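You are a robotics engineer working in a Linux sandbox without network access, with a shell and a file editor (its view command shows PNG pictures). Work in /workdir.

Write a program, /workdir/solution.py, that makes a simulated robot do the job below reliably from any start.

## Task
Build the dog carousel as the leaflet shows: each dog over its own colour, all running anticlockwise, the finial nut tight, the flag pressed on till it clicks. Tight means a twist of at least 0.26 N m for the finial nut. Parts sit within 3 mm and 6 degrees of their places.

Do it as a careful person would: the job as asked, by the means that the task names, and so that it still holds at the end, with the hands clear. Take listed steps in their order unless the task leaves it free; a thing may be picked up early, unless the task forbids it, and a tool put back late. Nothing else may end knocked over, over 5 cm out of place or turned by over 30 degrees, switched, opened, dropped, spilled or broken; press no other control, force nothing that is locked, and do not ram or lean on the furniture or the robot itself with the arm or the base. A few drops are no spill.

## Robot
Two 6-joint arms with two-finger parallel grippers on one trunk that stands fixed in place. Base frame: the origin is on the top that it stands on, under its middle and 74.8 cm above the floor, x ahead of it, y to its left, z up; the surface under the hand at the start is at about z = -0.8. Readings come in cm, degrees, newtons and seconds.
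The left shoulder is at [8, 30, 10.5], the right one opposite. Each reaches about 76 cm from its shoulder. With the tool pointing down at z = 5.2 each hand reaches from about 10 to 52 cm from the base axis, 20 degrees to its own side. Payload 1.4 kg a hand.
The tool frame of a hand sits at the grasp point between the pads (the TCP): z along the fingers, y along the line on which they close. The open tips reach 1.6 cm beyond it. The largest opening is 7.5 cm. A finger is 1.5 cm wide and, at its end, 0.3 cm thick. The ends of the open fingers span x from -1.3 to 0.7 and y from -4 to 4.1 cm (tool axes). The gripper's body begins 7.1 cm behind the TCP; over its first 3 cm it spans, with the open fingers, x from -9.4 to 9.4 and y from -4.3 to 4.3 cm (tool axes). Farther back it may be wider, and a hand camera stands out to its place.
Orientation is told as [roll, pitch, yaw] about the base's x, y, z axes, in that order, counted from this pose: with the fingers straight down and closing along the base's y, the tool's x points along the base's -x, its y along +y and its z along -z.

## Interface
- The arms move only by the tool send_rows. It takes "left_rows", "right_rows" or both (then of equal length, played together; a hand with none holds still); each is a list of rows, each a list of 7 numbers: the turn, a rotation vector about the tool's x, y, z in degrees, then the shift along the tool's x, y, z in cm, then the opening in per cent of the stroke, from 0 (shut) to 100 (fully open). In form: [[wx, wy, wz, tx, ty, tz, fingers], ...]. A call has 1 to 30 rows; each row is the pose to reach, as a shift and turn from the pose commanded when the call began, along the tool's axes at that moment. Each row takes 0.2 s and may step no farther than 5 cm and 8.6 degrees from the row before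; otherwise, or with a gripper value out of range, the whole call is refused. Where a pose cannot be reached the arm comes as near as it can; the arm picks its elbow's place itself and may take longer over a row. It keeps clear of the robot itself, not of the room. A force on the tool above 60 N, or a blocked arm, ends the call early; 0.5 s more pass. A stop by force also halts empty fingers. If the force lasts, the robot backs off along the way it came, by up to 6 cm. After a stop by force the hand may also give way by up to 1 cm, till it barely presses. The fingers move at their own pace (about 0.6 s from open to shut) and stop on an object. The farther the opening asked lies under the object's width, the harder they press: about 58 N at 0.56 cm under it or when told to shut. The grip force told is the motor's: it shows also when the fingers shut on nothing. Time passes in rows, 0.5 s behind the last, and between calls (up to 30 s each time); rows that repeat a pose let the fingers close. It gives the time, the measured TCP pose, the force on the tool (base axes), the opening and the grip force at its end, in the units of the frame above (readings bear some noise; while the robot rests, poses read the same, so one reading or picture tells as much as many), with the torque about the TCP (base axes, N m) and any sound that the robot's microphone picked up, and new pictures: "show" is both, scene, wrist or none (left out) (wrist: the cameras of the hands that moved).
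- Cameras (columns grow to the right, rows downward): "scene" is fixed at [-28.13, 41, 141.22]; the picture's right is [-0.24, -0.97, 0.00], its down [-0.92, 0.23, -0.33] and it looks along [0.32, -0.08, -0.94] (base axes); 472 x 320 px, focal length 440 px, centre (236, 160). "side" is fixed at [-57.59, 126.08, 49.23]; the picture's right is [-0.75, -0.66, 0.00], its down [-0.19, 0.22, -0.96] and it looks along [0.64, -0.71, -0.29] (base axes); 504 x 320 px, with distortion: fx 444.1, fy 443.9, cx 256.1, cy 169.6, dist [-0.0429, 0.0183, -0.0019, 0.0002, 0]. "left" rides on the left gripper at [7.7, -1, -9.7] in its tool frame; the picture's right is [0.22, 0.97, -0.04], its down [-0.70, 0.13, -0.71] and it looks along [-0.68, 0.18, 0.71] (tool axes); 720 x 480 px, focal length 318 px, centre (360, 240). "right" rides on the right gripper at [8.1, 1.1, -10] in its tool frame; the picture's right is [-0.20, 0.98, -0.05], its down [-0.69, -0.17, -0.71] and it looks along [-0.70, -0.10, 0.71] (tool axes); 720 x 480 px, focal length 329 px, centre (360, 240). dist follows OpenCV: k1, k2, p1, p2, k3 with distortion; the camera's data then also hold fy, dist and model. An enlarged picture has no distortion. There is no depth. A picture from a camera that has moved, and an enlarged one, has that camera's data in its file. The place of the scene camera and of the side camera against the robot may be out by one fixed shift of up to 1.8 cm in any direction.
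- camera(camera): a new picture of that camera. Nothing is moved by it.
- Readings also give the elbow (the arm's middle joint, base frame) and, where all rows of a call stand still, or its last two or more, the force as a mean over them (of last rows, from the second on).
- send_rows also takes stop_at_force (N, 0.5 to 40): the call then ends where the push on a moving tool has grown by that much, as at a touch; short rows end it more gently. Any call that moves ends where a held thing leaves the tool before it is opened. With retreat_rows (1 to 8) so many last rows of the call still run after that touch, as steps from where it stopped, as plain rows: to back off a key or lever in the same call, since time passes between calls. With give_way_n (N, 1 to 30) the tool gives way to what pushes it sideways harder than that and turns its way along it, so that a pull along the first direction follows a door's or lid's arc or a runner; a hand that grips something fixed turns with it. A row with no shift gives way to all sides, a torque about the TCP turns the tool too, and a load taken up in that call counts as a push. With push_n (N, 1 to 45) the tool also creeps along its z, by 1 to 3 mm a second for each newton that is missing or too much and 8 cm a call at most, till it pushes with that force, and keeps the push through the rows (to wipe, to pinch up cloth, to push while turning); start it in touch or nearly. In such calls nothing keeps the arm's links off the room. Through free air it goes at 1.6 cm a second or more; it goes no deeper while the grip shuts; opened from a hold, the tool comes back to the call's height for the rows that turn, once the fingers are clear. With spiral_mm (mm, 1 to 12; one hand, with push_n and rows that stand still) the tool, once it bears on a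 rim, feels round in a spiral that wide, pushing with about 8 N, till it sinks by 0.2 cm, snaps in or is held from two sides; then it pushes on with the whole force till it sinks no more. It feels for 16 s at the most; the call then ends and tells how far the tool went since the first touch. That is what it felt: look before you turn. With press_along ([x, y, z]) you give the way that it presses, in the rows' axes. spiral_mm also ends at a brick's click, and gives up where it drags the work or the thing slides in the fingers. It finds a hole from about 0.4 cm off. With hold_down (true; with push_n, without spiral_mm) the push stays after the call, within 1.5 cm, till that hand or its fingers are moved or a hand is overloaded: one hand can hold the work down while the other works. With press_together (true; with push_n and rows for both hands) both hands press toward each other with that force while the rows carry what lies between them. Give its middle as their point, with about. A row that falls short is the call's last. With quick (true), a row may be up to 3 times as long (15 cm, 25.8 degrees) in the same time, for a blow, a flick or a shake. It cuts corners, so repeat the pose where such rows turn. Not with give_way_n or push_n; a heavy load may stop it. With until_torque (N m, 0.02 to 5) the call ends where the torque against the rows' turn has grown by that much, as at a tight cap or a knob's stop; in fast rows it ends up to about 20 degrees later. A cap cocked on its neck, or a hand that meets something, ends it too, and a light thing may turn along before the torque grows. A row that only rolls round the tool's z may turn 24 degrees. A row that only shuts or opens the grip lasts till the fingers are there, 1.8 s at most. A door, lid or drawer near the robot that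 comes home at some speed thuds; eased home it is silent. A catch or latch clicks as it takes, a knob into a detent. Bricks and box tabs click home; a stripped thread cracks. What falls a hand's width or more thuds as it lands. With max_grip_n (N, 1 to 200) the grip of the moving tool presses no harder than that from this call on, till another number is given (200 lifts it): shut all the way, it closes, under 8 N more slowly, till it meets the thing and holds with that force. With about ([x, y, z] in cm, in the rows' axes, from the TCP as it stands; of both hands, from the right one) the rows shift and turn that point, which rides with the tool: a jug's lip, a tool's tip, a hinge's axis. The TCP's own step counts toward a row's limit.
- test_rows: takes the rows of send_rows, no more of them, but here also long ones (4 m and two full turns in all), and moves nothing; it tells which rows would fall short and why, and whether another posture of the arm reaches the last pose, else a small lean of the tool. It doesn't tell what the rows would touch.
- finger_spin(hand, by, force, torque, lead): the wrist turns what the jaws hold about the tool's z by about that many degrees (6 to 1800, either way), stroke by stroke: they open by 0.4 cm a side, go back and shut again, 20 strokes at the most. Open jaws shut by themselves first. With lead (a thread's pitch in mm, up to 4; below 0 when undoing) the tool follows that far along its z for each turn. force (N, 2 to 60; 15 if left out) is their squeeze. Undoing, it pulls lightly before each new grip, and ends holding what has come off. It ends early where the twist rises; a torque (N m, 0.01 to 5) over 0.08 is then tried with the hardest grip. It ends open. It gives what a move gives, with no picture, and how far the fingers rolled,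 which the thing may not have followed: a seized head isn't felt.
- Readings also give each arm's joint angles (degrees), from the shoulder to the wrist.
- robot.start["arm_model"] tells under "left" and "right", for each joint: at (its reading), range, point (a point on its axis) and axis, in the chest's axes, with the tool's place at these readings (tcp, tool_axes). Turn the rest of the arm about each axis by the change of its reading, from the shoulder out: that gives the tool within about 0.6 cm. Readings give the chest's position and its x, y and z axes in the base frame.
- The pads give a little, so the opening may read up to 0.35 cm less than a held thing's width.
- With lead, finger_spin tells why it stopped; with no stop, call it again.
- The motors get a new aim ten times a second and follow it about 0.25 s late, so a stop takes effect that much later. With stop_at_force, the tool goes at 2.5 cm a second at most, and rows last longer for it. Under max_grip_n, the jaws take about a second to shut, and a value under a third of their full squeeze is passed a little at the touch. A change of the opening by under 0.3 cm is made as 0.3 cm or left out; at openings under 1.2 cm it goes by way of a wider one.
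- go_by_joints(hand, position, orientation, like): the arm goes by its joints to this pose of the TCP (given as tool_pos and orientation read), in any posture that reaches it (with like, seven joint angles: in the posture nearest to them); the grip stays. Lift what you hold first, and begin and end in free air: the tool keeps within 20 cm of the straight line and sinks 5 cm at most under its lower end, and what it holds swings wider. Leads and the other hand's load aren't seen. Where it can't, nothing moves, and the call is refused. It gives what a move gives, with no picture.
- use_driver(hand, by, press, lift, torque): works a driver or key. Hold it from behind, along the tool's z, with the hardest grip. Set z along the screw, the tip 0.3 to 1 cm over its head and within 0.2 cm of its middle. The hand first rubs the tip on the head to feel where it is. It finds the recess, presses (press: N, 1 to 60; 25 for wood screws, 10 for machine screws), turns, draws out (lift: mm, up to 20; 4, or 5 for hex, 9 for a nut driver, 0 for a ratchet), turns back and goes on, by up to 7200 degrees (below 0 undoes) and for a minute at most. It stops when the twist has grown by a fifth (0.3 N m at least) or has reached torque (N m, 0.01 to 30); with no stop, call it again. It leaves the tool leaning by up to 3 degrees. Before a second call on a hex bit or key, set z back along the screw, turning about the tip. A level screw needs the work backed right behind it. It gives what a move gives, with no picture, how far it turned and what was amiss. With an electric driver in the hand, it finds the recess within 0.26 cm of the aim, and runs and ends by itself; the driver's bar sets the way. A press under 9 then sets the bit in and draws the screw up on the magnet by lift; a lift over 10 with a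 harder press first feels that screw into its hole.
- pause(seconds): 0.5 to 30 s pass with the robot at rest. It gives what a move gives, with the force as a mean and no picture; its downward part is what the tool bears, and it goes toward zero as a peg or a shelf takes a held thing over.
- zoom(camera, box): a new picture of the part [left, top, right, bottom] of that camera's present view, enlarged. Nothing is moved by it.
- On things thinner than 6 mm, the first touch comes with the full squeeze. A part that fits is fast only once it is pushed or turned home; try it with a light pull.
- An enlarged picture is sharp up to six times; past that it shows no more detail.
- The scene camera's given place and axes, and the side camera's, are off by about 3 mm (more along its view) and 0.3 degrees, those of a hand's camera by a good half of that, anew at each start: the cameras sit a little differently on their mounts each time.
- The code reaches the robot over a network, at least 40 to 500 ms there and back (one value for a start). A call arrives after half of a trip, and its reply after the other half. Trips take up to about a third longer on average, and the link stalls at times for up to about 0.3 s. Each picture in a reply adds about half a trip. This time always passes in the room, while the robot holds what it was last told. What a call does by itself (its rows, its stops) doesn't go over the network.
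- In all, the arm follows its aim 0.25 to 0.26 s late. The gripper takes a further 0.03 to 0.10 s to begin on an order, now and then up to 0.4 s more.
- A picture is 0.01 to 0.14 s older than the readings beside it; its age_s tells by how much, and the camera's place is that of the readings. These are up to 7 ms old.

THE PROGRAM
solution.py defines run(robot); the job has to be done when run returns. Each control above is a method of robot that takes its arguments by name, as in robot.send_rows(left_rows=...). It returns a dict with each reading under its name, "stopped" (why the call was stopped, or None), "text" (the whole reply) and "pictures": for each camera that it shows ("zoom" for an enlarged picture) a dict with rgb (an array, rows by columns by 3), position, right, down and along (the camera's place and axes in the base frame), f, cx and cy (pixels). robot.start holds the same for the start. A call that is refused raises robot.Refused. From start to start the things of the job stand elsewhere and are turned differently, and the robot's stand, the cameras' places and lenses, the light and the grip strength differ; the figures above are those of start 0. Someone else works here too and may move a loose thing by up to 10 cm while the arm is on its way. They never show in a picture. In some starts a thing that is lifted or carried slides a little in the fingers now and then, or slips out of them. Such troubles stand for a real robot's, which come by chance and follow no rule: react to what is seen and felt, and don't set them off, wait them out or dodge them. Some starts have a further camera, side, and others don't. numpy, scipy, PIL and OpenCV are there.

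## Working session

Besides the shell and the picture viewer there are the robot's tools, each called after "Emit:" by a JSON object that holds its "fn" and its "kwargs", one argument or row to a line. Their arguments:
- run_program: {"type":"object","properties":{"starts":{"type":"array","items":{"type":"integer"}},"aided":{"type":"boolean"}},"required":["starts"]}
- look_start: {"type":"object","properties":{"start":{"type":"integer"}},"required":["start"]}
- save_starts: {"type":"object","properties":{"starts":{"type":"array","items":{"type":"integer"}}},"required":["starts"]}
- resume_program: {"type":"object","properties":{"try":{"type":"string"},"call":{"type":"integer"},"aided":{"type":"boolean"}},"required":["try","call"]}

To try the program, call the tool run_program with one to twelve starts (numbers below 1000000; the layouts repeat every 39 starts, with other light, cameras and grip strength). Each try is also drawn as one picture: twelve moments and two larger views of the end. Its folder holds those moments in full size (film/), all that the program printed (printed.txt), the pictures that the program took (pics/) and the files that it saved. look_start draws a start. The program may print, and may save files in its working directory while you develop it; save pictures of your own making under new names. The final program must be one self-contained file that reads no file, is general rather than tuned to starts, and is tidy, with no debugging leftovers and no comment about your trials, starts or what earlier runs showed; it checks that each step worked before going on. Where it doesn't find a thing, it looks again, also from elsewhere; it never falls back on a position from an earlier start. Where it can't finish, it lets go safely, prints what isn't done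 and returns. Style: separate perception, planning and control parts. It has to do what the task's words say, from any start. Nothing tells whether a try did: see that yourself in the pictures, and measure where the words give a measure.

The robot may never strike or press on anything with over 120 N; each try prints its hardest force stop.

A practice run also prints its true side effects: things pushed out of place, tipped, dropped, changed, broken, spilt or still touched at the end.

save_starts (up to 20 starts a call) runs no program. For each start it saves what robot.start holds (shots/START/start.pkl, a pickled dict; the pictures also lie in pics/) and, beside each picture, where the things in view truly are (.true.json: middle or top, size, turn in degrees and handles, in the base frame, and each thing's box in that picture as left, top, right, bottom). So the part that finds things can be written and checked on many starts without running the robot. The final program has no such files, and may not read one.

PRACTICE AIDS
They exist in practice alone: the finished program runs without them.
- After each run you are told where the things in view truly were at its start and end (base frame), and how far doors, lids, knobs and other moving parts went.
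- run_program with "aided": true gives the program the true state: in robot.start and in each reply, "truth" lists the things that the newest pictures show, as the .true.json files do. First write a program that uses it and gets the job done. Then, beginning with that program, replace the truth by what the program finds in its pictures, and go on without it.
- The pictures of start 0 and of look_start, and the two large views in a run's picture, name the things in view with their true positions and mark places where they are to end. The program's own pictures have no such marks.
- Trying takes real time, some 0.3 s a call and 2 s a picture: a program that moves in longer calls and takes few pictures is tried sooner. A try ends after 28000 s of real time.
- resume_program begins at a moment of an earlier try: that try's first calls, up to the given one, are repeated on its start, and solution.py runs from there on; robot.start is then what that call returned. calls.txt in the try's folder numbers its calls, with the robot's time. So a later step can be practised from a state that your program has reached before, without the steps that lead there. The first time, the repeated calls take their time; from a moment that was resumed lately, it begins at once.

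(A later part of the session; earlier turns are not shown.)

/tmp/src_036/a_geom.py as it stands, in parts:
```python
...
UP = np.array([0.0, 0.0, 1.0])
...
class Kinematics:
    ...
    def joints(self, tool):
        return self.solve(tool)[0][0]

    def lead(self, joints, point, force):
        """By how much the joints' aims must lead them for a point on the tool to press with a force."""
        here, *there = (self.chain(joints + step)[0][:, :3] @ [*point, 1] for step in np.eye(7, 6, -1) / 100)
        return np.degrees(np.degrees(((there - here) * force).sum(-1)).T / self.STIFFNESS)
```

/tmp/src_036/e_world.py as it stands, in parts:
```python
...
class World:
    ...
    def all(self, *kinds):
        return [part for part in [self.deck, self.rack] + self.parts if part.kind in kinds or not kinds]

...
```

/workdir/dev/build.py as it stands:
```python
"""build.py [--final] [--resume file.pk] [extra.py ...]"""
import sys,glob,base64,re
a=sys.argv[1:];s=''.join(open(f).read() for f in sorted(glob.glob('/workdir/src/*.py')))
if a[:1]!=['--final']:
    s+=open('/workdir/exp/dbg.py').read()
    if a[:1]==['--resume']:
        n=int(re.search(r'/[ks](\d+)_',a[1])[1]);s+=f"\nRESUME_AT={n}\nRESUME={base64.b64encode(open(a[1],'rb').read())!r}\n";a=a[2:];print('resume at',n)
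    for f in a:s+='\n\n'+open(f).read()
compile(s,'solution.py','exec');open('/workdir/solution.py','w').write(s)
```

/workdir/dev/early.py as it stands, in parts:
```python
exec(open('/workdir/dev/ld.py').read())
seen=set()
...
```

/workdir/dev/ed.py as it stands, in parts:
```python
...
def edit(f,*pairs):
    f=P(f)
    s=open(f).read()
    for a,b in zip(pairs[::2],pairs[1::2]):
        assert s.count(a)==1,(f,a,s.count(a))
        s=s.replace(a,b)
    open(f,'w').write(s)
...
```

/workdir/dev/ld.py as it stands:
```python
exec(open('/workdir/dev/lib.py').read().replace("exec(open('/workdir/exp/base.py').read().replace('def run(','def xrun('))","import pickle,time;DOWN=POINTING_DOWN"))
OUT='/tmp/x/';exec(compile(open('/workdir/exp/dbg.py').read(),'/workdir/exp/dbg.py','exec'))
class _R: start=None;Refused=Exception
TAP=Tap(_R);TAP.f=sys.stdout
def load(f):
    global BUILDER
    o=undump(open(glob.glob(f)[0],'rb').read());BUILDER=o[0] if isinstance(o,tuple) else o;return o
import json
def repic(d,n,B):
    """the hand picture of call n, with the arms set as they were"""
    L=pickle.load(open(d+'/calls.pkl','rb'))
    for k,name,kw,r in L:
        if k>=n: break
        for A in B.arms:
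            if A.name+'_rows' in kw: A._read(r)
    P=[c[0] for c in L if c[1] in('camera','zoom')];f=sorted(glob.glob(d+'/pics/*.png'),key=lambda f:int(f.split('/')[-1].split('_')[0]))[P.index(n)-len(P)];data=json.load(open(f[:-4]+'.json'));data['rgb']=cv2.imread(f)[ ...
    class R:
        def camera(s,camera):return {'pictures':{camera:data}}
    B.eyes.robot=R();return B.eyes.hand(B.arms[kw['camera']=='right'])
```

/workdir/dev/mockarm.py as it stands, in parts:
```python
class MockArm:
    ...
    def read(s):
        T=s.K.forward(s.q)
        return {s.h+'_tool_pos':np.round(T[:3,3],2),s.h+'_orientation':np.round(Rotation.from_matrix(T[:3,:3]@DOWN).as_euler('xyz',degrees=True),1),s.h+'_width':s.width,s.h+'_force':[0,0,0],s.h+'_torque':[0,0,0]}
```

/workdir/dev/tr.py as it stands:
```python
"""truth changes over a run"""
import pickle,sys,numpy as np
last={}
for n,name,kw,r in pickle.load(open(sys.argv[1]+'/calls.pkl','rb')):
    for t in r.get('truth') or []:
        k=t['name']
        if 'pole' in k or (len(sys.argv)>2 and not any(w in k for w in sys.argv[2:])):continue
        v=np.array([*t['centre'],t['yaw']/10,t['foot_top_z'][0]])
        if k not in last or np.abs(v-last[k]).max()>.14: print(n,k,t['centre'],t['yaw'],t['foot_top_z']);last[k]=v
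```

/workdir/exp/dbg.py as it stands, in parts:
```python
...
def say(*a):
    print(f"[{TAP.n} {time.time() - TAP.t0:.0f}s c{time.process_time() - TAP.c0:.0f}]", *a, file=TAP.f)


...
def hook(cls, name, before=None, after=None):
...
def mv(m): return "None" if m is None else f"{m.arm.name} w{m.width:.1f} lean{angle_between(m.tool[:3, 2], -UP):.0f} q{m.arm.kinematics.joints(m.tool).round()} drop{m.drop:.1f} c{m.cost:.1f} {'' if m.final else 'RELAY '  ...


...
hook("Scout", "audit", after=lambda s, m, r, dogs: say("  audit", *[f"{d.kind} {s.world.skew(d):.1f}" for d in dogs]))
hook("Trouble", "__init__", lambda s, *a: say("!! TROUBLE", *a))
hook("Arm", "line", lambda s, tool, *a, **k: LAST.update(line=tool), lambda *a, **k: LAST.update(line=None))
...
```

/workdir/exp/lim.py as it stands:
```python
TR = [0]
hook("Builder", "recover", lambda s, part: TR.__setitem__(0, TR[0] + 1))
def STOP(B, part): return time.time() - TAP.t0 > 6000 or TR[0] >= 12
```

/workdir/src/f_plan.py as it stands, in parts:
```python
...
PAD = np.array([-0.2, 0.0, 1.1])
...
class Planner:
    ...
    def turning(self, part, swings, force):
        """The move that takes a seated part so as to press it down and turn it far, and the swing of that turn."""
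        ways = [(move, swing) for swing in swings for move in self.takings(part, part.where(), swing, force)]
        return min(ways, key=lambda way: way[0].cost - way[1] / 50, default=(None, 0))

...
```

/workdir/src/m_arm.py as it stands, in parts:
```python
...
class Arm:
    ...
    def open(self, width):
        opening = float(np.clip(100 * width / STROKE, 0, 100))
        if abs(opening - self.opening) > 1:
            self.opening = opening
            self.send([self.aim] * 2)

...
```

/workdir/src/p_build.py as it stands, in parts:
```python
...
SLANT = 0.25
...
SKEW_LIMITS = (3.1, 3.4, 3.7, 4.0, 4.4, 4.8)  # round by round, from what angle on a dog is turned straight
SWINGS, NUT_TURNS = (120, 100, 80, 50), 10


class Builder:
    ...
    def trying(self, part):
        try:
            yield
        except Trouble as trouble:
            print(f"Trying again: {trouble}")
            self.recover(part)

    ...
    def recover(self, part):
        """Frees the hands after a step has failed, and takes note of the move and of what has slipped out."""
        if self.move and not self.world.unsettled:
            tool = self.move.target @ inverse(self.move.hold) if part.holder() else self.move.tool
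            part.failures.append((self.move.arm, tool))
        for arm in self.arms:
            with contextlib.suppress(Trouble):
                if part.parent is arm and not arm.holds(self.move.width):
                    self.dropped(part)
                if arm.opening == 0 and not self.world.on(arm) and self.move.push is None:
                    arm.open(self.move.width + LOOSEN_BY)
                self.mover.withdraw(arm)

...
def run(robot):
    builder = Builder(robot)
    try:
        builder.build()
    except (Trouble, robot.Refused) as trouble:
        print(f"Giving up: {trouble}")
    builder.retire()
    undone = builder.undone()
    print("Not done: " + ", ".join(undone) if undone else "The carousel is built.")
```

View /workdir/v/a.png

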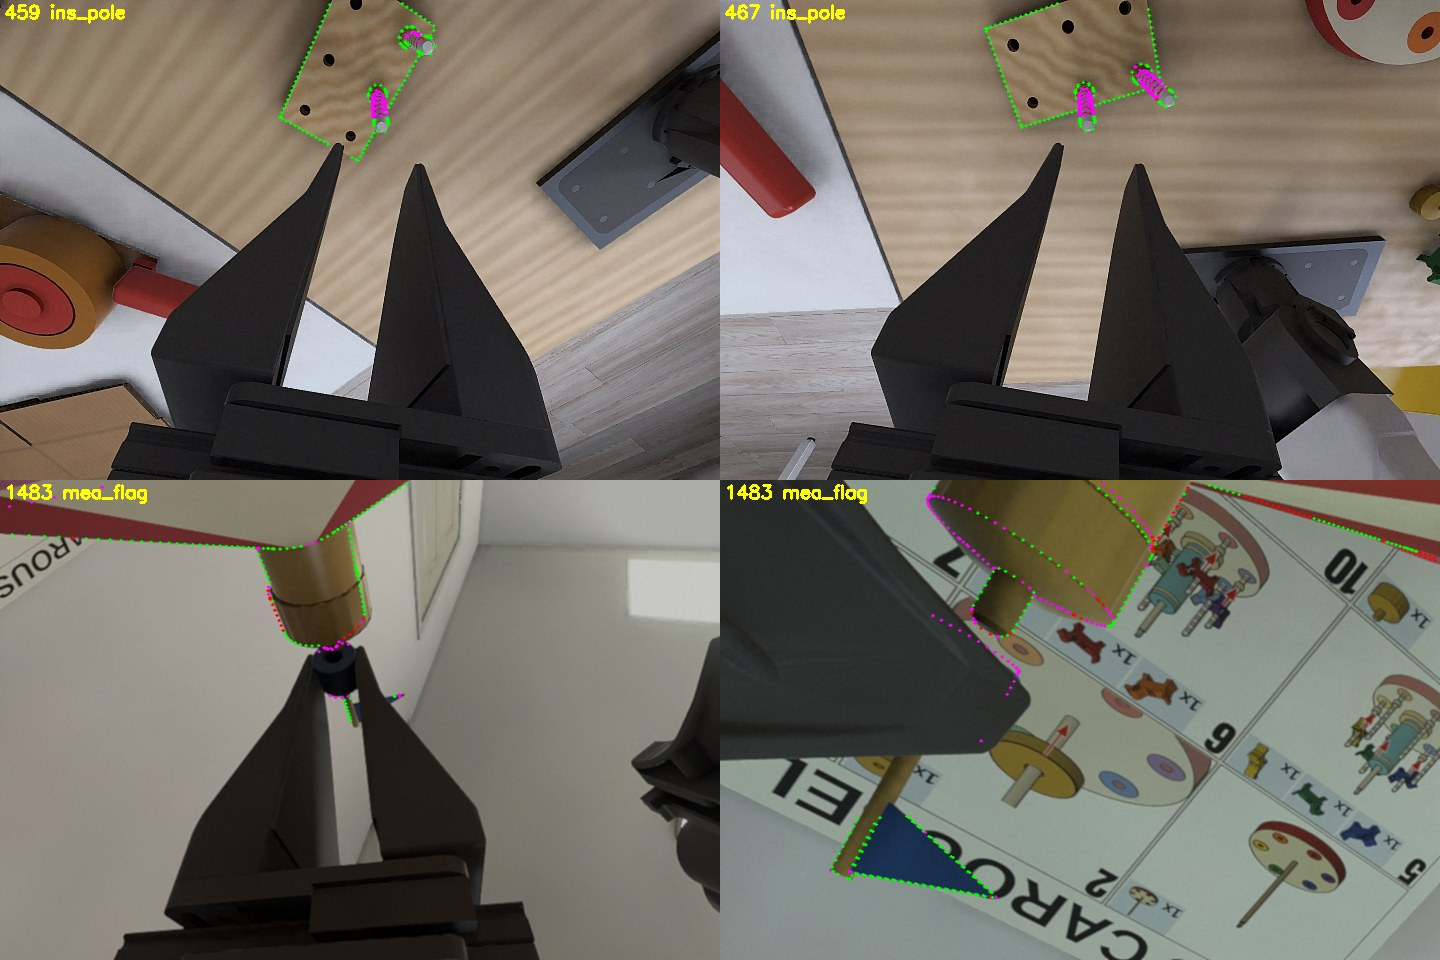

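```bash
cd /workdir && export OMP_NUM_THREADS=1; cat > /tmp/e.py <<'E'
exec(open('/workdir/dev/ed.py').read())
edit('p_build.py','''        except Trouble as trouble:
            print(f"Trying again''','''        except MISHAPS as trouble:
            print(f"Trying again''','except (Trouble, robot.Refused) as trouble','except (*MISHAPS, robot.Refused) as trouble',
'''SWINGS, NUT_TURNS = (120, 100, 80, 50), 10
''','''SWINGS, NUT_TURNS = (120, 100, 80, 50), 10
MISHAPS = (Trouble, ValueError, IndexError, cv2.error)  # the latter ones: a picture with too little in it to reckon with
''')
s=open('/workdir/src/p_build.py').read().replace('contextlib.suppress(Trouble)','contextlib.suppress(*MISHAPS)');open('/workdir/src/p_build.py','w').write(s)
s=open('/workdir/exp/dbg.py').read().replace('hook("Trouble", "__init__"','hook("Builder", "recover", lambda s, part: isinstance(sys.exc_info()[1], Trouble) or say("!! TROUBLE EXC", traceback.format_exc()))\nhook("Trouble", "__init__"');open('/workdir/exp/dbg.py','w').write(s)
E
python /tmp/e.py; python dev/build.py --resume runs/036_start33/k1651_flag.pk
```

```text
resume at 1651
```

Emit:
{"fn": "resume_program", "kwargs": {
  "try": "036_start33",
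  "call": 1651,
  "aided": true
}}

```text
start 33: the program ran to its end; ended at 2698 s after 59 calls; force stops 0; side effects: none; picture: runs/041_start33/film.png
truly, at the start (base frame, cm): carousel deck middle [34.3, 20.6, 8.4], turned -67.0 degrees; column foot middle [21.7, 34.1, -0.1], turned 78.0 degrees; carousel column middle [15.3, 41.2, 3.9], turned 57.0 degrees; carousel ceiling middle [37.8, 39.2, 0.9], turned -98.0 degrees; striped carousel roof middle [44.0, 4.0, 1.7], turned -80.0 degrees; carousel pole middle [21.2, 46.5, 5.4], turned 95.0 degrees; red card dog middle [25.8, 7.8, 0.8], turned 9.0 degrees; carousel pole middle [22.6, 43.3, 5.4], turned 142.0 degrees; orange card dog middle [8.7, 16.5, 0.8], turned -145.0 degrees; carousel pole middle [24.0, 40.0, 5.4], turned -123.0 degrees; yellow card dog middle [47.1, 30.3, 0.8], turned 132.0 degrees; carousel pole middle [24.4, 47.9, 5.4], turned -16.0 degrees; green card dog middle [6.5, 8.3, 0.8], turned 178.0 degrees; carousel pole middle [25.8, 44.7, 5.4], turned 120.0 degrees; blue card dog middle [18.0, -0.4, 0.8], turned 97.0 degrees; carousel pole middle [27.2, 41.4, 5.4], turned -130.0 degrees
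truly, at the end (base frame, cm): carousel deck middle [34.2, 20.4, 8.4], turned -67.0 degrees; column foot middle [34.3, 20.4, 1.9], turned -34.0 degrees; carousel column middle [34.2, 20.4, 6.9], turned -54.0 degrees; carousel ceiling middle [34.2, 20.4, 11.7], turned -135.0 degrees; striped carousel roof middle [34.2, 20.4, 14.0], turned -73.0 degrees; red card dog middle [29.5, 18.0, 4.3], turned -67.0 degrees; carousel pole middle [29.4, 18.1, 5.5], turned -56.0 degrees; orange card dog middle [33.8, 15.1, 4.3], turned -6.0 degrees; carousel pole middle [29.8, 23.4, 5.5], turned 175.0 degrees; yellow card dog middle [38.7, 17.5, 4.3], turned 53.0 degrees; carousel pole middle [33.6, 15.1, 5.5], turned 1.0 degrees; blue card dog middle [34.4, 25.8, 4.3], turned 172.0 degrees; carousel pole middle [34.6, 25.7, 5.5], turned -115.0 degrees; purple card dog middle [29.8, 23.2, 4.3], turned -125.0 degrees; finial nut middle [34.2, 20.4, 17.5], turned 144.0 degrees; carousel flag middle [34.9, 20.6, 19.8], turned 13.0 degrees
[]
calls 1710 wall 192 cpu 41 MB 248
```

```bash
cd /workdir && export OMP_NUM_THREADS=1; dev/lg runs/041_start33 "plan|press (3|4|0)|>|TROUBLE|lower|shut |out |audit" 130; cat > /tmp/a.py <<'E'
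exec(open('/workdir/dev/ld.py').read())
for d in sorted(glob.glob('runs/03[36]_*')):
    for f in sorted(glob.glob(d+'/k*_flag.pk')):
        try: B=load(f)
        except Exception as e: continue
        B.planner.daring=0.;fl=B.world.all('flag')[0]
        if fl.parent is B.world.deck:
            try:
                ms=[B.planner.turning(fl,[0],s*54)[0] for s in (.65,.45,.25)];m=next(filter(None,ms));K=m.arm.kinematics;q=K.joints(m.tool)
                way=m.tool[:3,2]*[SLANT,SLANT,0]-UP
                print(d[5:],ms.index(m) if ms[0] is not m else 0,mv(m),K.lead(q[None],PAD,46*way)[0].round())
            except Exception as e: print(d,repr(e)[:80])
            break
E
python /tmp/a.py
```

```text
1651 plan flag [34.46 21.1 18.98]y40t0.4 left w1.1 lean28 q[24. -5. 90. 72. 106. 32.] drop0.0 c0.8 
1669 shut .19 53.1
1670 press 3 F[-3.7 1.2 .6] T[-.04 -.03 -.04] err[.3 .03 .05 -.09] 
1679 press 30 F[-3.4 -.1 22.8] T[-.07 -.11 .05] err[.37 -.15 .12 -.9] 
1680 press 33 F[-1.8 -1. 28.2] T[-.15 -.2 -.01] err[.37 -.18 .11 -.92] 
1681 press 36 F[-1.3 -.9 31.] T[-.12 -.21 .02] err[.42 -.19 .12 -.96] 
1682 press 39 F[-3.2 -.4 32.4] T[-.11 -.13 .02] err[.42 -.2 .11 -.99] 
1683 press 42 F[-2.8 .5 35.7] T[-.02 -.16 .01] err[.46 -.21 .1 -1.03] 
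1684 > send_rows heard: snap
1684 press 45 F[-4.3 -1.8 38.4] T[-.2 -.35 .06] err[.41 -.23 .1 -1.12] 
1685 press 0 F[-3.5 1.1 .8] T[.11 -.03 .02] err[.21 .28 -.03 .91] 
1686 out [. . 4.] [.32 1.5]
1706 audit red -.3 orange .6 yellow -.2 green -1.4 blue -.8 purple 2.0
033_start13 0 left w1.2 lean40 q[-21.   2.  82.  66. 115.  37.] drop0.0 c1.8  [-1. 12. 10. 17. -9. -0.]
033_start16 0 left w1.1 lean35 q[ 11.   3.  84.  64.  79. -17.] drop0.0 c1.7  [ 1. 12. 11. 19.  3.  0.]
033_start17 0 left w1.1 lean28 q[ 28.  -7.  91.  65.  80. -17.] drop0.0 c0.3  [ 0. 10. 10. 13.  2. -0.]
033_start20 0 left w1.2 lean41 q[ 22.  -1.  88.  60. 117.  32.] drop0.0 c2.2  [-1. 12. 11. 21. -7. -0.]
033_start22 0 left w1.2 lean47 q[ 21.   0.  87.  64.  53. -45.] drop0.0 c2.5  [ 2. 11. 11. 19. 14.  0.]
033_start24 0 left w1.2 lean34 q[43.  8. 75. 63. 99. 13.] drop0.0 c1.5  [-0. 13. 10. 18. -3. -0.]
033_start26 0 right w1.1 lean28 q[44. 15. 68. 68. 90.  0.] drop0.0 c0.7  [-0. 13. 10. 14. -1.  0.]
033_start27 0 left w1.2 lean34 q[ 33.  16.  68.  65.  77. -19.] drop0.0 c1.6  [ 1. 14. 10. 18.  4. -0.]
036_start21 0 left w1.2 lean34 q[-28.   1.  81.  68. 109.  34.] drop0.0 c1.4  [-1. 11. 10. 16. -6.  0.]
036_start25 0 left w1.1 lean28 q[-44.  -3.  86.  68.  97.   3.] drop0.0 c0.6  [-0. 10. 10. 14. -1.  0.]
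036_start28 0 left w1.1 lean41 q[-32.  -7.  95.  70.  56. -48.] drop0.0 c1.9  [ 1. 10. 10. 14. 12. -0.]
036_start29 0 left w1.1 lean28 q[14. 16. 67. 66. 89.  3.] drop0.0 c0.4  [ 0. 13. 10. 14.  0. -0.]
036_start30 0 left w1.2 lean34 q[ 20.  -2.  85.  68. 109.  36.] drop0.0 c1.1  [-1. 10. 10. 15. -6.  0.]
036_start31 0 right w1.1 lean40 q[ 44.  20.  65.  64. 116.  38.] drop0.0 c2.0  [-1. 14. 11. 19. -9. -0.]
036_start32 0 left w1.1 lean28 q[  5.  -6.  90.  71.  77. -25.] drop0.0 c0.8  [ 0. 10. 10. 12.  3. -0.]
036_start33 0 left w1.1 lean28 q[ 24.  -5.  90.  72. 106.  32.] drop0.0 c0.8  [-1. 10. 10. 11. -4.  0.]
036_start34 0 left w1.2 lean29 q[-4. -3. 86. 67. 94.  6.] drop0.0 c0.7  [-0. 11. 10. 14. -1.  0.]
036_start62 0 left w1.1 lean41 q[ 31. -22. 106.  67. 122.  51.] drop0.0 c1.8  [ -1.   8.  10.  16. -11.  -0.]
```

```bash
cd /workdir && rm -rf runs/00* runs/01* runs/02* runs/030_* runs/031_*; df -h . | tail -1; python dev/build.py exp/lim.py
```

```text
/dev/vda        252G   50G   32G  62% /
```

Emit:
{"fn": "run_program", "kwargs": {
  "starts": [35,36,37,38,52,66,140,78,40,158],
  "aided": true
}}

```text
start 35: the program ran to its end; ended at 2788 s after 1803 calls; force stops 0; side effects: none; picture: runs/042_start35/film.png
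truly, at the start (base frame, cm): carousel deck middle [39.6, 21.4, 9.0], turned -80.0 degrees; column foot middle [24.9, 29.5, -0.1], turned 14.0 degrees; carousel column middle [16.7, 43.7, 4.1], turned 57.0 degrees; carousel ceiling middle [45.2, 42.1, 1.0], turned 120.0 degrees; striped carousel roof middle [43.8, -0.9, 1.8], turned -113.0 degrees; carousel pole middle [26.0, 46.6, 5.7], turned -175.0 degrees; red card dog middle [33.6, 6.6, 0.9], turned -115.0 degrees; carousel pole middle [27.2, 43.1, 5.7], turned 77.0 degrees; orange card dog middle [49.8, 17.1, 0.9], turned 48.0 degrees; carousel pole middle [28.3, 39.5, 5.7], turned -101.0 degrees; yellow card dog middle [19.2, 7.4, 0.9], turned -54.0 degrees; carousel pole middle [29.6, 47.8, 5.7], turned 53.0 degrees; green card dog middle [21.3, 37.1, 0.9], turned 173.0 degrees; carousel pole middle [30.8, 44.2, 5.7], turned 78.0 degrees; blue card dog middle [19.8, 21.1, 0.9], turned -28.0 degrees; carousel pole middle [31.9, 40.6, 5.7], turned -102.0 degrees
truly, at the end (base frame, cm): carousel deck middle [39.7, 21.1, 9.0], turned -78.0 degrees; column foot middle [39.7, 21.1, 2.1], turned 85.0 degrees; carousel column middle [39.6, 21.1, 7.3], turned 59.0 degrees; carousel ceiling middle [39.6, 21.1, 12.5], turned 86.0 degrees; striped carousel roof middle [39.6, 21.1, 14.9], turned -86.0 degrees; carousel pole middle [43.6, 17.1, 5.8], turned 84.0 degrees; red card dog middle [34.4, 19.6, 4.6], turned -78.0 degrees; carousel pole middle [35.7, 25.1, 5.8], turned 55.0 degrees; orange card dog middle [38.3, 15.6, 4.6], turned -16.0 degrees; carousel pole middle [34.3, 19.8, 5.8], turned 165.0 degrees; yellow card dog middle [43.7, 17.2, 4.6], turned 40.0 degrees; carousel pole middle [45.2, 22.6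, 5.8], turned 16.0 degrees; green card dog middle [45.1, 22.7, 4.6], turned 100.0 degrees; carousel pole middle [41.2, 26.6, 5.8], turned 29.0 degrees; blue card dog middle [41.0, 26.6, 4.6], turned 163.0 degrees; carousel pole middle [38.2, 15.7, 5.8], turned 178.0 degrees
The carousel is built.
calls 1803 wall 4536 cpu 810 MB 419

start 36: the program ran to its end; ended at 2783 s after 1585 calls; force stops 0; side effects: none; picture: runs/042_start36/film.png
truly, at the start (base frame, cm): carousel deck middle [33.0, 48.9, 8.6], turned -62.0 degrees; column foot middle [12.8, 18.4, -0.3], turned -54.0 degrees; carousel column middle [26.4, 80.2, 3.9], turned -31.0 degrees; carousel ceiling middle [41.1, 68.3, 0.8], turned -79.0 degrees; striped carousel roof middle [40.1, 33.0, 1.6], turned 82.0 degrees; carousel pole middle [18.4, 73.6, 5.4], turned -114.0 degrees; red card dog middle [28.4, 68.4, 0.7], turned -163.0 degrees; carousel pole middle [18.1, 70.0, 5.4], turned -146.0 degrees; orange card dog middle [14.5, 58.8, 0.7], turned -144.0 degrees; carousel pole middle [17.8, 66.3, 5.4], turned -24.0 degrees; yellow card dog middle [10.6, 47.3, 0.7], turned 78.0 degrees; carousel pole middle [22.1, 73.3, 5.4], turned 92.0 degrees; green card dog middle [24.8, 25.9, 0.7], turned 151.0 degrees; carousel pole middle [21.8, 69.6, 5.4], turned 45.0 degrees; blue card dog middle [44.4, 44.7, 0.7], turned -114.0 degrees; carousel pole middle [21.4, 66.0, 5.4], turned -59.0 degrees
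truly, at the end (base frame, cm): carousel deck middle [33.0, 49.2, 8.6], turned -67.0 degrees; column foot middle [32.9, 49.2, 1.8], turned 120.0 degrees; carousel column middle [32.9, 49.2, 7.0], turned -83.0 degrees; carousel ceiling middle [32.9, 49.2, 12.0], turned -101.0 degrees; striped carousel roof middle [33.0, 49.2, 14.4], turned 103.0 degrees; carousel pole middle [32.6, 43.7, 5.5], turned -11.0 degrees; red card dog middle [28.0, 46.6, 4.3], turned -68.0 degrees; carousel pole middle [28.5, 52.5, 5.5], turned -134.0 degrees; orange card dog middle [32.7, 43.7, 4.3], turned -6.0 degrees; carousel pole middle [33.3, 54.7, 5.5], turned -55.0 degrees; yellow card dog middle [37.6, 46.2, 4.3], turned 55.0 degrees; carousel pole middle [28.0, 46.8, 5.5], turned 45.0 degrees; green card dog middle [37.9, 51.8, 4.3], turned 110.0 degrees; carousel pole middle [37.5, 46.1, 5.5], turned -45.0 degrees; blue card dog middle [33.2, 54.7, 4.3], turned 174.0 degrees; carousel pole middle [38.0, 51.6, 5.5], turned -109.0 degrees
The carousel is built.
calls 1585 wall 3926 cpu 562 MB 421

start 37: the program ran to its end; ended at 2393 s after 1555 calls; force stops 0; side effects: none; picture: runs/042_start37/film.png
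truly, at the start (base frame, cm): carousel deck middle [37.2, -2.3, 8.8], turned -130.0 degrees; column foot middle [22.6, -1.8, -0.4], turned 53.0 degrees; carousel column middle [38.5, 28.8, 3.9], turned 38.0 degrees; carousel ceiling middle [54.8, 17.8, 0.7], turned 176.0 degrees; striped carousel roof middle [36.4, -20.4, 1.6], turned -82.0 degrees; carousel pole middle [28.2, 22.5, 5.5], turned -8.0 degrees; red card dog middle [21.2, -10.9, 0.6], turned 177.0 degrees; carousel pole middle [27.3, 18.7, 5.5], turned 61.0 degrees; orange card dog middle [14.9, -24.7, 0.6], turned -94.0 degrees; carousel pole middle [26.5, 15.0, 5.5], turned 117.0 degrees; yellow card dog middle [23.7, -19.9, 0.6], turned -169.0 degrees; carousel pole middle [31.9, 21.6, 5.5], turned -34.0 degrees; green card dog middle [40.0, 17.6, 0.6], turned 157.0 degrees; carousel pole middle [31.0, 17.9, 5.5], turned -14.0 degrees; blue card dog middle [46.1, -15.0, 0.6], turned -102.0 degrees; carousel pole middle [30.2, 14.2, 5.5], turned 157.0 degrees
truly, at the end (base frame, cm): carousel deck middle [37.4, -2.3, 8.8], turned -126.0 degrees; column foot middle [37.4, -2.3, 1.8], turned 47.0 degrees; carousel column middle [37.4, -2.4, 7.1], turned 33.0 degrees; carousel ceiling middle [37.4, -2.4, 12.3], turned 141.0 degrees; striped carousel roof middle [37.4, -2.4, 14.8], turned -43.0 degrees; carousel pole middle [32.2, -4.7, 5.6], turned -57.0 degrees; red card dog middle [32.7, 0.9, 4.4], turned -125.0 degrees; carousel pole middle [37.0, -8.0, 5.6], turned 69.0 degrees; carousel pole middle [37.8, 3.4, 5.6], turned -174.0 degrees; yellow card dog middle [37.2, -8.0, 4.4], turned -5.0 degrees; carousel pole middle [32.8, 1.0, 5.6], turned -176.0 degrees; green card dog middle [42.3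, -5.3, 4.4], turned 54.0 degrees; carousel pole middle [42.2, -5.5, 5.6], turned -8.0 degrees; blue card dog middle [42.4, 0.4, 4.4], turned 113.0 degrees; carousel pole middle [42.5, 0.3, 5.6], turned 119.0 degrees; purple card dog middle [37.7, 3.4, 4.4], turned 176.0 degrees
Trying again: the flag has shifted in the fingers
The carousel is built.
calls 1555 wall 3706 cpu 508 MB 422

start 38: the program ran to its end; ended at 876 s after 481 calls; force stops 0; side effects: none; picture: runs/042_start38/film.png
truly, at the start (base frame, cm): carousel deck middle [35.7, 13.9, 8.6], turned -68.0 degrees; column foot middle [23.7, 36.7, 0.1], turned 49.0 degrees; carousel column middle [28.0, 46.1, 4.1], turned 106.0 degrees; carousel ceiling middle [41.1, -5.4, 1.2], turned -66.0 degrees; striped carousel roof middle [37.2, 33.0, 2.0], turned -7.0 degrees; carousel pole middle [12.9, 37.3, 5.6], turned -26.0 degrees; red card dog middle [42.7, 20.5, 1.1], turned -36.0 degrees; carousel pole middle [13.3, 33.8, 5.6], turned 2.0 degrees; orange card dog middle [24.3, 1.9, 1.1], turned 147.0 degrees; carousel pole middle [13.5, 30.3, 5.6], turned -87.0 degrees; yellow card dog middle [24.7, -14.1, 1.1], turned 95.0 degrees; carousel pole middle [16.5, 37.6, 5.6], turned -50.0 degrees; green card dog middle [25.0, -6.2, 1.1], turned 135.0 degrees; carousel pole middle [16.8, 34.1, 5.6], turned 70.0 degrees; blue card dog middle [16.0, 21.9, 1.1], turned 72.0 degrees; carousel pole middle [17.1, 30.6, 5.6], turned -107.0 degrees
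truly, at the end (base frame, cm): carousel deck middle [35.7, 13.9, 8.6], turned -68.0 degrees; column foot middle [35.7, 13.9, 2.2], turned -140.0 degrees; carousel column middle [35.7, 13.9, 7.1], turned -4.0 degrees; carousel ceiling middle [41.1, -5.4, 1.2], turned -66.0 degrees; striped carousel roof middle [37.2, 33.0, 2.0], turned -7.0 degrees; carousel pole middle [40.6, 15.9, 5.7], turned -127.0 degrees; red card dog middle [43.8, 23.2, 1.1], turned -8.0 degrees; carousel pole middle [12.9, 34.1, 5.6], turned 1.0 degrees; orange card dog middle [24.3, 1.9, 1.1], turned 147.0 degrees; carousel pole middle [13.3, 30.5, 5.6], turned -88.0 degrees; yellow card dog middle [24.7, -14.1, 1.1], turned 95.0 degrees; carousel pole middle [39.9, 10.7, 5.7], turned -156.0 degrees; green card dog middle [25.0, -6.2, 1.1], turned 135.0 degrees; carousel pole middle [35.0, 8.7, 5.7], turned -32.0 degrees; blue card dog middle [16.0, 21.9, 1.1], turned 72.0 degrees; carousel pole middle [36.4, 19.1, 5.7], turned -107.0 degrees
Trying again: the hands have no way to handle the pole
Trying again: the hands have no way to handle the pole
Trying again: the hands have no way to handle the pole
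Trying again: the hands have no way to handle the pole
Trying again: the hands have no way to handle the pole
Trying again: the hands have no way to handle the pole
Trying again: the hands have no way to handle the pole
Trying again: the hands have no way to handle the pole
Trying again: the hands have no way to handle the pole
Trying again: the hands have no way to handle the pole
Trying again: the hands have no way to handle the pole
Trying again: the hands have no way to handle the pole
Giving up: the pole could not be mounted
Not done: mounting the pole, mounting the pole, mounting the blue dog, mounting the green dog, mounting the yellow dog, mounting the orange dog, mounting the red dog, mounting the purple dog, mounting the ceiling, mounting the roof, mounting the nut, mounting the flag, getting the finial nut tight
calls 481 wall 970 cpu 139 MB 384

start 52: the program ran to its end; ended at 2206 s after 1503 calls; force stops 0; side effects: none; picture: runs/042_start52/film.png
truly, at the start (base frame, cm): carousel deck middle [37.5, 47.5, 9.1], turned -93.0 degrees; column foot middle [27.9, 26.9, -0.1], turned -148.0 degrees; carousel column middle [19.2, 81.0, 4.2], turned 129.0 degrees; carousel ceiling middle [38.4, 68.7, 1.0], turned 62.0 degrees; striped carousel roof middle [43.7, 30.3, 1.9], turned -85.0 degrees; carousel pole middle [22.2, 65.4, 5.8], turned 28.0 degrees; red card dog middle [21.0, 26.3, 0.9], turned -22.0 degrees; carousel pole middle [21.4, 61.6, 5.8], turned -168.0 degrees; orange card dog middle [18.4, 20.4, 0.9], turned -124.0 degrees; carousel pole middle [20.7, 57.9, 5.8], turned 145.0 degrees; yellow card dog middle [50.1, 50.4, 0.9], turned -37.0 degrees; carousel pole middle [25.9, 64.7, 5.8], turned -150.0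 degrees; green card dog middle [12.4, 63.4, 0.9], turned -158.0 degrees; carousel pole middle [25.2, 60.9, 5.8], turned 131.0 degrees; blue card dog middle [47.8, 44.3, 0.9], turned -120.0 degrees; carousel pole middle [24.5, 57.2, 5.8], turned -46.0 degrees
truly, at the end (base frame, cm): carousel deck middle [37.4, 47.3, 9.1], turned -93.0 degrees; column foot middle [37.4, 47.3, 2.1], turned 180.0 degrees; carousel column middle [37.4, 47.3, 7.4], turned 80.0 degrees; carousel ceiling middle [37.4, 47.3, 12.7], turned 30.0 degrees; striped carousel roof middle [37.5, 47.3, 15.1], turned -58.0 degrees; carousel pole middle [34.6, 42.4, 5.9], turned 142.0 degrees; red card dog middle [31.6, 47.5, 4.7], turned -92.0 degrees; carousel pole middle [34.8, 52.4, 5.9], turned -159.0 degrees; orange card dog middle [34.7, 42.3, 4.7], turned -32.0 degrees; carousel pole middle [43.2, 47.3, 5.9], turned 91.0 degrees; yellow card dog middle [40.2, 42.2, 4.7], turned 29.0 degrees; carousel pole middle [31.6, 47.6, 5.9], turned -81.0 degrees; green card dog middle [43.2, 47.4, 4.7], turned 85.0 degrees; carousel pole middle [40.1, 42.2, 5.9], turned 36.0 degrees; blue card dog middle [40.2, 52.2, 4.7], turned 147.0 degrees; carousel pole middle [40.3, 52.1, 5.9], turned -68.0 degrees
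The carousel is built.
calls 1503 wall 3404 cpu 498 MB 422

start 66: the program ran to its end; ended at 2631 s after 1632 calls; force stops 0; side effects: none; picture: runs/042_start66/film.png
truly, at the start (base frame, cm): carousel deck middle [39.4, 4.7, 8.5], turned 165.0 degrees; column foot middle [18.6, -3.9, -0.5], turned 149.0 degrees; carousel column middle [25.8, 12.9, 3.7], turned 116.0 degrees; carousel ceiling middle [39.9, 21.3, 0.6], turned -99.0 degrees; striped carousel roof middle [40.8, -14.6, 1.4], turned -75.0 degrees; carousel pole middle [13.4, 21.8, 5.3], turned -57.0 degrees; red card dog middle [16.8, -21.9, 0.5], turned 101.0 degrees; carousel pole middle [11.7, 18.4, 5.3], turned 28.0 degrees; orange card dog middle [28.8, -4.1, 0.5], turned 62.0 degrees; carousel pole middle [10.1, 15.1, 5.3], turned 128.0 degrees; yellow card dog middle [18.3, -30.6, 0.5], turned -78.0 degrees; carousel pole middle [16.7, 20.1, 5.3], turned 21.0 degrees; green card dog middle [17.9, -9.1, 0.5], turned -164.0 degrees; carousel pole middle [15.1, 16.8, 5.3], turned -46.0 degrees; blue card dog middle [22.0, 25.8, 0.5], turned 131.0 degrees; carousel pole middle [13.4, 13.5, 5.3], turned 78.0 degrees
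truly, at the end (base frame, cm): carousel deck middle [39.3, 3.5, 8.5], turned 163.0 degrees; column foot middle [39.3, 3.6, 1.7], turned 177.0 degrees; carousel column middle [39.3, 3.5, 6.8], turned 157.0 degrees; carousel ceiling middle [39.3, 3.5, 11.9], turned -116.0 degrees; striped carousel roof middle [39.3, 3.5, 14.3], turned -59.0 degrees; carousel pole middle [35.3, 7.4, 5.4], turned 27.0 degrees; red card dog middle [40.6, 9.1, 4.2], turned 161.0 degrees; carousel pole middle [34.1, 2.2, 5.4], turned -24.0 degrees; orange card dog middle [35.2, 7.3, 4.2], turned -137.0 degrees; carousel pole middle [44.7, 5.0, 5.4], turned -134.0 degrees; yellow card dog middle [34.1, 2.0, 4.2], turned -77.0 degrees; carousel pole middle [37.9, -1.9, 5.4], turned -45.0 degrees; green card dog middle [38.1, -1.9, 4.2], turned -19.0 degrees; carousel pole middle [40.8, 9.1, 5.4], turned 8.0 degrees; blue card dog middle [43.4, -0.2, 4.2], turned 41.0 degrees; carousel pole middle [43.3, -0.4, 5.4], turned 71.0 degrees
The carousel is built.
calls 1632 wall 4174 cpu 528 MB 422

start 140: the program ran to its end; ended at 2543 s after 1439 calls; force stops 0; side effects: none; picture: runs/042_start140/film.png
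truly, at the start (base frame, cm): carousel deck middle [30.9, 24.2, 8.2], turned -143.0 degrees; column foot middle [47.3, 14.3, -0.3], turned -47.0 degrees; carousel column middle [21.5, 55.1, 3.7], turned 144.0 degrees; carousel ceiling middle [41.7, 40.5, 0.7], turned -90.0 degrees; striped carousel roof middle [41.8, 2.5, 1.5], turned -4.0 degrees; carousel pole middle [23.4, 47.3, 5.2], turned -78.0 degrees; red card dog middle [11.7, 10.5, 0.6], turned 60.0 degrees; carousel pole middle [24.3, 43.9, 5.2], turned -38.0 degrees; orange card dog middle [13.7, 23.1, 0.6], turned 66.0 degrees; carousel pole middle [25.3, 40.4, 5.2], turned 86.0 degrees; yellow card dog middle [20.1, 7.8, 0.6], turned 168.0 degrees; carousel pole middle [26.9, 48.2, 5.2], turned 24.0 degrees; green card dog middle [8.4, 13.7, 0.6], turned 158.0 degrees; carousel pole middle [27.8, 44.8, 5.2], turned 145.0 degrees; blue card dog middle [30.4, 7.6, 0.6], turned 113.0 degrees; carousel pole middle [28.7, 41.3, 5.2], turned -159.0 degrees
truly, at the end (base frame, cm): carousel deck middle [31.0, 24.0, 8.2], turned -150.0 degrees; column foot middle [31.0, 24.0, 1.7], turned -62.0 degrees; carousel column middle [31.0, 24.0, 6.7], turned 38.0 degrees; carousel ceiling middle [31.0, 24.0, 11.5], turned -135.0 degrees; striped carousel roof middle [31.0, 24.0, 13.8], turned 25.0 degrees; carousel pole middle [33.8, 19.6, 5.3], turned 179.0 degrees; red card dog middle [28.2, 28.3, 4.1], turned -150.0 degrees; carousel pole middle [28.3, 28.4, 5.3], turned -53.0 degrees; orange card dog middle [25.6, 23.6, 4.1], turned -88.0 degrees; carousel pole middle [25.6, 23.8, 5.3], turned 10.0 degrees; yellow card dog middle [28.5, 19.3, 4.1], turned -30.0 degrees; carousel pole middle [36.3, 24.2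, 5.3], turned -65.0 degrees; green card dog middle [33.9, 19.6, 4.1], turned 30.0 degrees; carousel pole middle [33.4, 28.7, 5.3], turned 102.0 degrees; blue card dog middle [36.2, 24.4, 4.1], turned 90.0 degrees; carousel pole middle [28.3, 19.4, 5.3], turned 96.0 degrees
The carousel is built.
calls 1439 wall 3634 cpu 535 MB 421

start 78: the program ran to its end; ended at 2354 s after 1571 calls; force stops 0; side effects: none; picture: runs/042_start78/film.png
truly, at the start (base frame, cm): carousel deck middle [39.6, 40.5, 8.5], turned -150.0 degrees; column foot middle [20.2, 19.9, -0.3], turned -13.0 degrees; carousel column middle [4.9, 50.2, 3.8], turned -80.0 degrees; carousel ceiling middle [41.4, 16.4, 0.8], turned 115.0 degrees; striped carousel roof middle [37.2, 64.5, 1.6], turned -91.0 degrees; carousel pole middle [22.2, 62.0, 5.4], turned 103.0 degrees; red card dog middle [17.3, 32.1, 0.7], turned 112.0 degrees; carousel pole middle [21.2, 58.5, 5.4], turned 50.0 degrees; orange card dog middle [7.2, 45.3, 0.7], turned -101.0 degrees; carousel pole middle [20.2, 55.0, 5.4], turned -60.0 degrees; yellow card dog middle [21.7, 38.2, 0.7], turned -113.0 degrees; carousel pole middle [25.7, 61.0, 5.4], turned -168.0 degrees; green card dog middle [27.0, 19.1, 0.7], turned -7.0 degrees; carousel pole middle [24.7, 57.5, 5.4], turned -171.0 degrees; blue card dog middle [34.4, 29.9, 0.7], turned -5.0 degrees; carousel pole middle [23.7, 54.0, 5.4], turned 144.0 degrees
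truly, at the end (base frame, cm): carousel deck middle [39.7, 40.2, 8.5], turned -151.0 degrees; column foot middle [39.7, 40.2, 1.8], turned 0.0 degrees; carousel column middle [39.7, 40.2, 6.9], turned 144.0 degrees; carousel ceiling middle [39.7, 40.2, 11.9], turned 143.0 degrees; striped carousel roof middle [39.7, 40.2, 14.3], turned -119.0 degrees; carousel pole middle [42.3, 45.0, 5.5], turned 78.0 degrees; red card dog middle [36.9, 44.9, 4.3], turned -151.0 degrees; carousel pole middle [37.0, 45.0, 5.5], turned 65.0 degrees; orange card dog middle [34.2, 40.1, 4.3], turned -91.0 degrees; carousel pole middle [34.2, 40.3, 5.5], turned 73.0 degrees; yellow card dog middle [37.2, 35.3, 4.3], turned -33.0 degrees; carousel pole middle [45.2, 40.1, 5.5], turned 148.0 degrees; green card dog middle [42.7, 35.6, 4.3], turned 31.0 degrees; carousel pole middle [42.6, 35.5, 5.5], turned 145.0 degrees; blue card dog middle [45.2, 40.3, 4.3], turned 91.0 degrees; carousel pole middle [37.1, 35.4, 5.5], turned 67.0 degrees
The carousel is built.
calls 1571 wall 3492 cpu 506 MB 423

start 40: the program ran to its end; ended at 2884 s after 1688 calls; force stops 0; side effects: none; picture: runs/042_start40/film.png
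truly, at the start (base frame, cm): carousel deck middle [32.3, 48.5, 9.0], turned -98.0 degrees; column foot middle [10.2, 64.8, 0.3], turned 146.0 degrees; carousel column middle [26.4, 74.4, 4.4], turned 21.0 degrees; carousel ceiling middle [38.0, 67.9, 1.3], turned -95.0 degrees; striped carousel roof middle [37.8, 27.1, 2.1], turned -123.0 degrees; carousel pole middle [16.7, 68.9, 5.9], turned 147.0 degrees; red card dog middle [20.1, 32.5, 1.2], turned 167.0 degrees; carousel pole middle [16.3, 65.4, 5.9], turned -154.0 degrees; orange card dog middle [4.8, 51.7, 1.2], turned 130.0 degrees; carousel pole middle [16.0, 61.8, 5.9], turned -107.0 degrees; yellow card dog middle [19.4, 41.5, 1.2], turned 102.0 degrees; carousel pole middle [20.3, 68.6, 5.9], turned -31.0 degrees; green card dog middle [13.0, 14.6, 1.2], turned -133.0 degrees; carousel pole middle [19.9, 65.0, 5.9], turned -45.0 degrees; blue card dog middle [14.3, 52.4, 1.2], turned 106.0 degrees; carousel pole middle [19.6, 61.4, 5.9], turned 123.0 degrees
truly, at the end (base frame, cm): carousel deck middle [32.9, 48.0, 9.0], turned -133.0 degrees; column foot middle [33.0, 48.0, 2.4], turned 103.0 degrees; carousel column middle [32.9, 48.0, 7.4], turned -52.0 degrees; carousel ceiling middle [32.9, 48.0, 12.3], turned -138.0 degrees; striped carousel roof middle [32.9, 48.0, 14.7], turned -121.0 degrees; carousel pole middle [32.0, 42.7, 6.0], turned 19.0 degrees; red card dog middle [28.7, 51.5, 4.8], turned -132.0 degrees; carousel pole middle [27.8, 46.2, 6.0], turned 140.0 degrees; orange card dog middle [27.8, 46.0, 4.8], turned -74.0 degrees; carousel pole middle [38.0, 49.9, 6.0], turned -175.0 degrees; yellow card dog middle [32.1, 42.6, 4.8], turned -14.0 degrees; carousel pole middle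 [33.8, 53.3, 6.0], turned -39.0 degrees; green card dog middle [37.2, 44.7, 4.8], turned 46.0 degrees; carousel pole middle [28.9, 51.6, 6.0], turned 114.0 degrees; blue card dog middle [37.9, 50.0, 4.8], turned 106.0 degrees; carousel pole middle [37.1, 44.6, 6.0], turned 26.0 degrees
Trying again: the flag has shifted in the fingers
The carousel is built.
calls 1688 wall 4264 cpu 545 MB 423

start 158: the program ran to its end; ended at 2728 s after 1578 calls; force stops 0; side effects: none; picture: runs/042_start158/film.png
truly, at the start (base frame, cm): carousel deck middle [31.5, 4.7, 8.7], turned 96.0 degrees; column foot middle [9.4, 10.2, -0.4], turned 53.0 degrees; carousel column middle [21.4, 38.2, 3.9], turned -102.0 degrees; carousel ceiling middle [32.6, -16.2, 0.7], turned -75.0 degrees; striped carousel roof middle [42.6, 25.2, 1.6], turned -79.0 degrees; carousel pole middle [22.1, 21.7, 5.5], turned 140.0 degrees; red card dog middle [19.7, -5.4, 0.6], turned 1.0 degrees; carousel pole middle [21.5, 18.0, 5.5], turned -18.0 degrees; orange card dog middle [29.2, 24.9, 0.6], turned 129.0 degrees; carousel pole middle [20.8, 14.3, 5.5], turned -163.0 degrees; yellow card dog middle [13.5, 4.4, 0.6], turned 61.0 degrees; carousel pole middle [25.8, 21.1, 5.5], turned -177.0 degrees; green card dog middle [46.1, -6.5, 0.6], turned 165.0 degrees; carousel pole middle [25.2, 17.4, 5.5], turned -66.0 degrees; blue card dog middle [20.4, -16.0, 0.6], turned 107.0 degrees; carousel pole middle [24.5, 13.7, 5.5], turned 118.0 degrees
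truly, at the end (base frame, cm): carousel deck middle [32.4, 3.8, 8.7], turned -149.0 degrees; column foot middle [32.4, 3.8, 1.8], turned 100.0 degrees; carousel column middle [32.4, 3.8, 7.0], turned 19.0 degrees; carousel ceiling middle [32.4, 3.8, 12.2], turned 61.0 degrees; striped carousel roof middle [32.4, 3.8, 14.6], turned -3.0 degrees; carousel pole middle [29.9, -1.3, 5.6], turned -30.0 degrees; red card dog middle [29.1, 8.4, 4.3], turned -150.0 degrees; carousel pole middle [35.5, -0.9, 5.6], turned 37.0 degrees; orange card dog middle [26.8, 3.2, 4.3], turned -90.0 degrees; carousel pole middle [29.2, 8.5, 5.6], turned -33.0 degrees; yellow card dog middle [30.0, -1.3, 4.3], turned -29.0 degrees; carousel pole middle [26.7, 3.4, 5.6], turned -17.0 degrees; green card dog middle [35.6, -0.8, 4.3], turned 30.0 degrees; carousel pole middle [38.0, 4.2, 5.6], turned 34.0 degrees; blue card dog middle [38.0, 4.3, 4.3], turned 91.0 degrees; carousel pole middle [34.8, 8.7, 5.6], turned -125.0 degrees
The carousel is built.
calls 1578 wall 4192 cpu 495 MB 423
```

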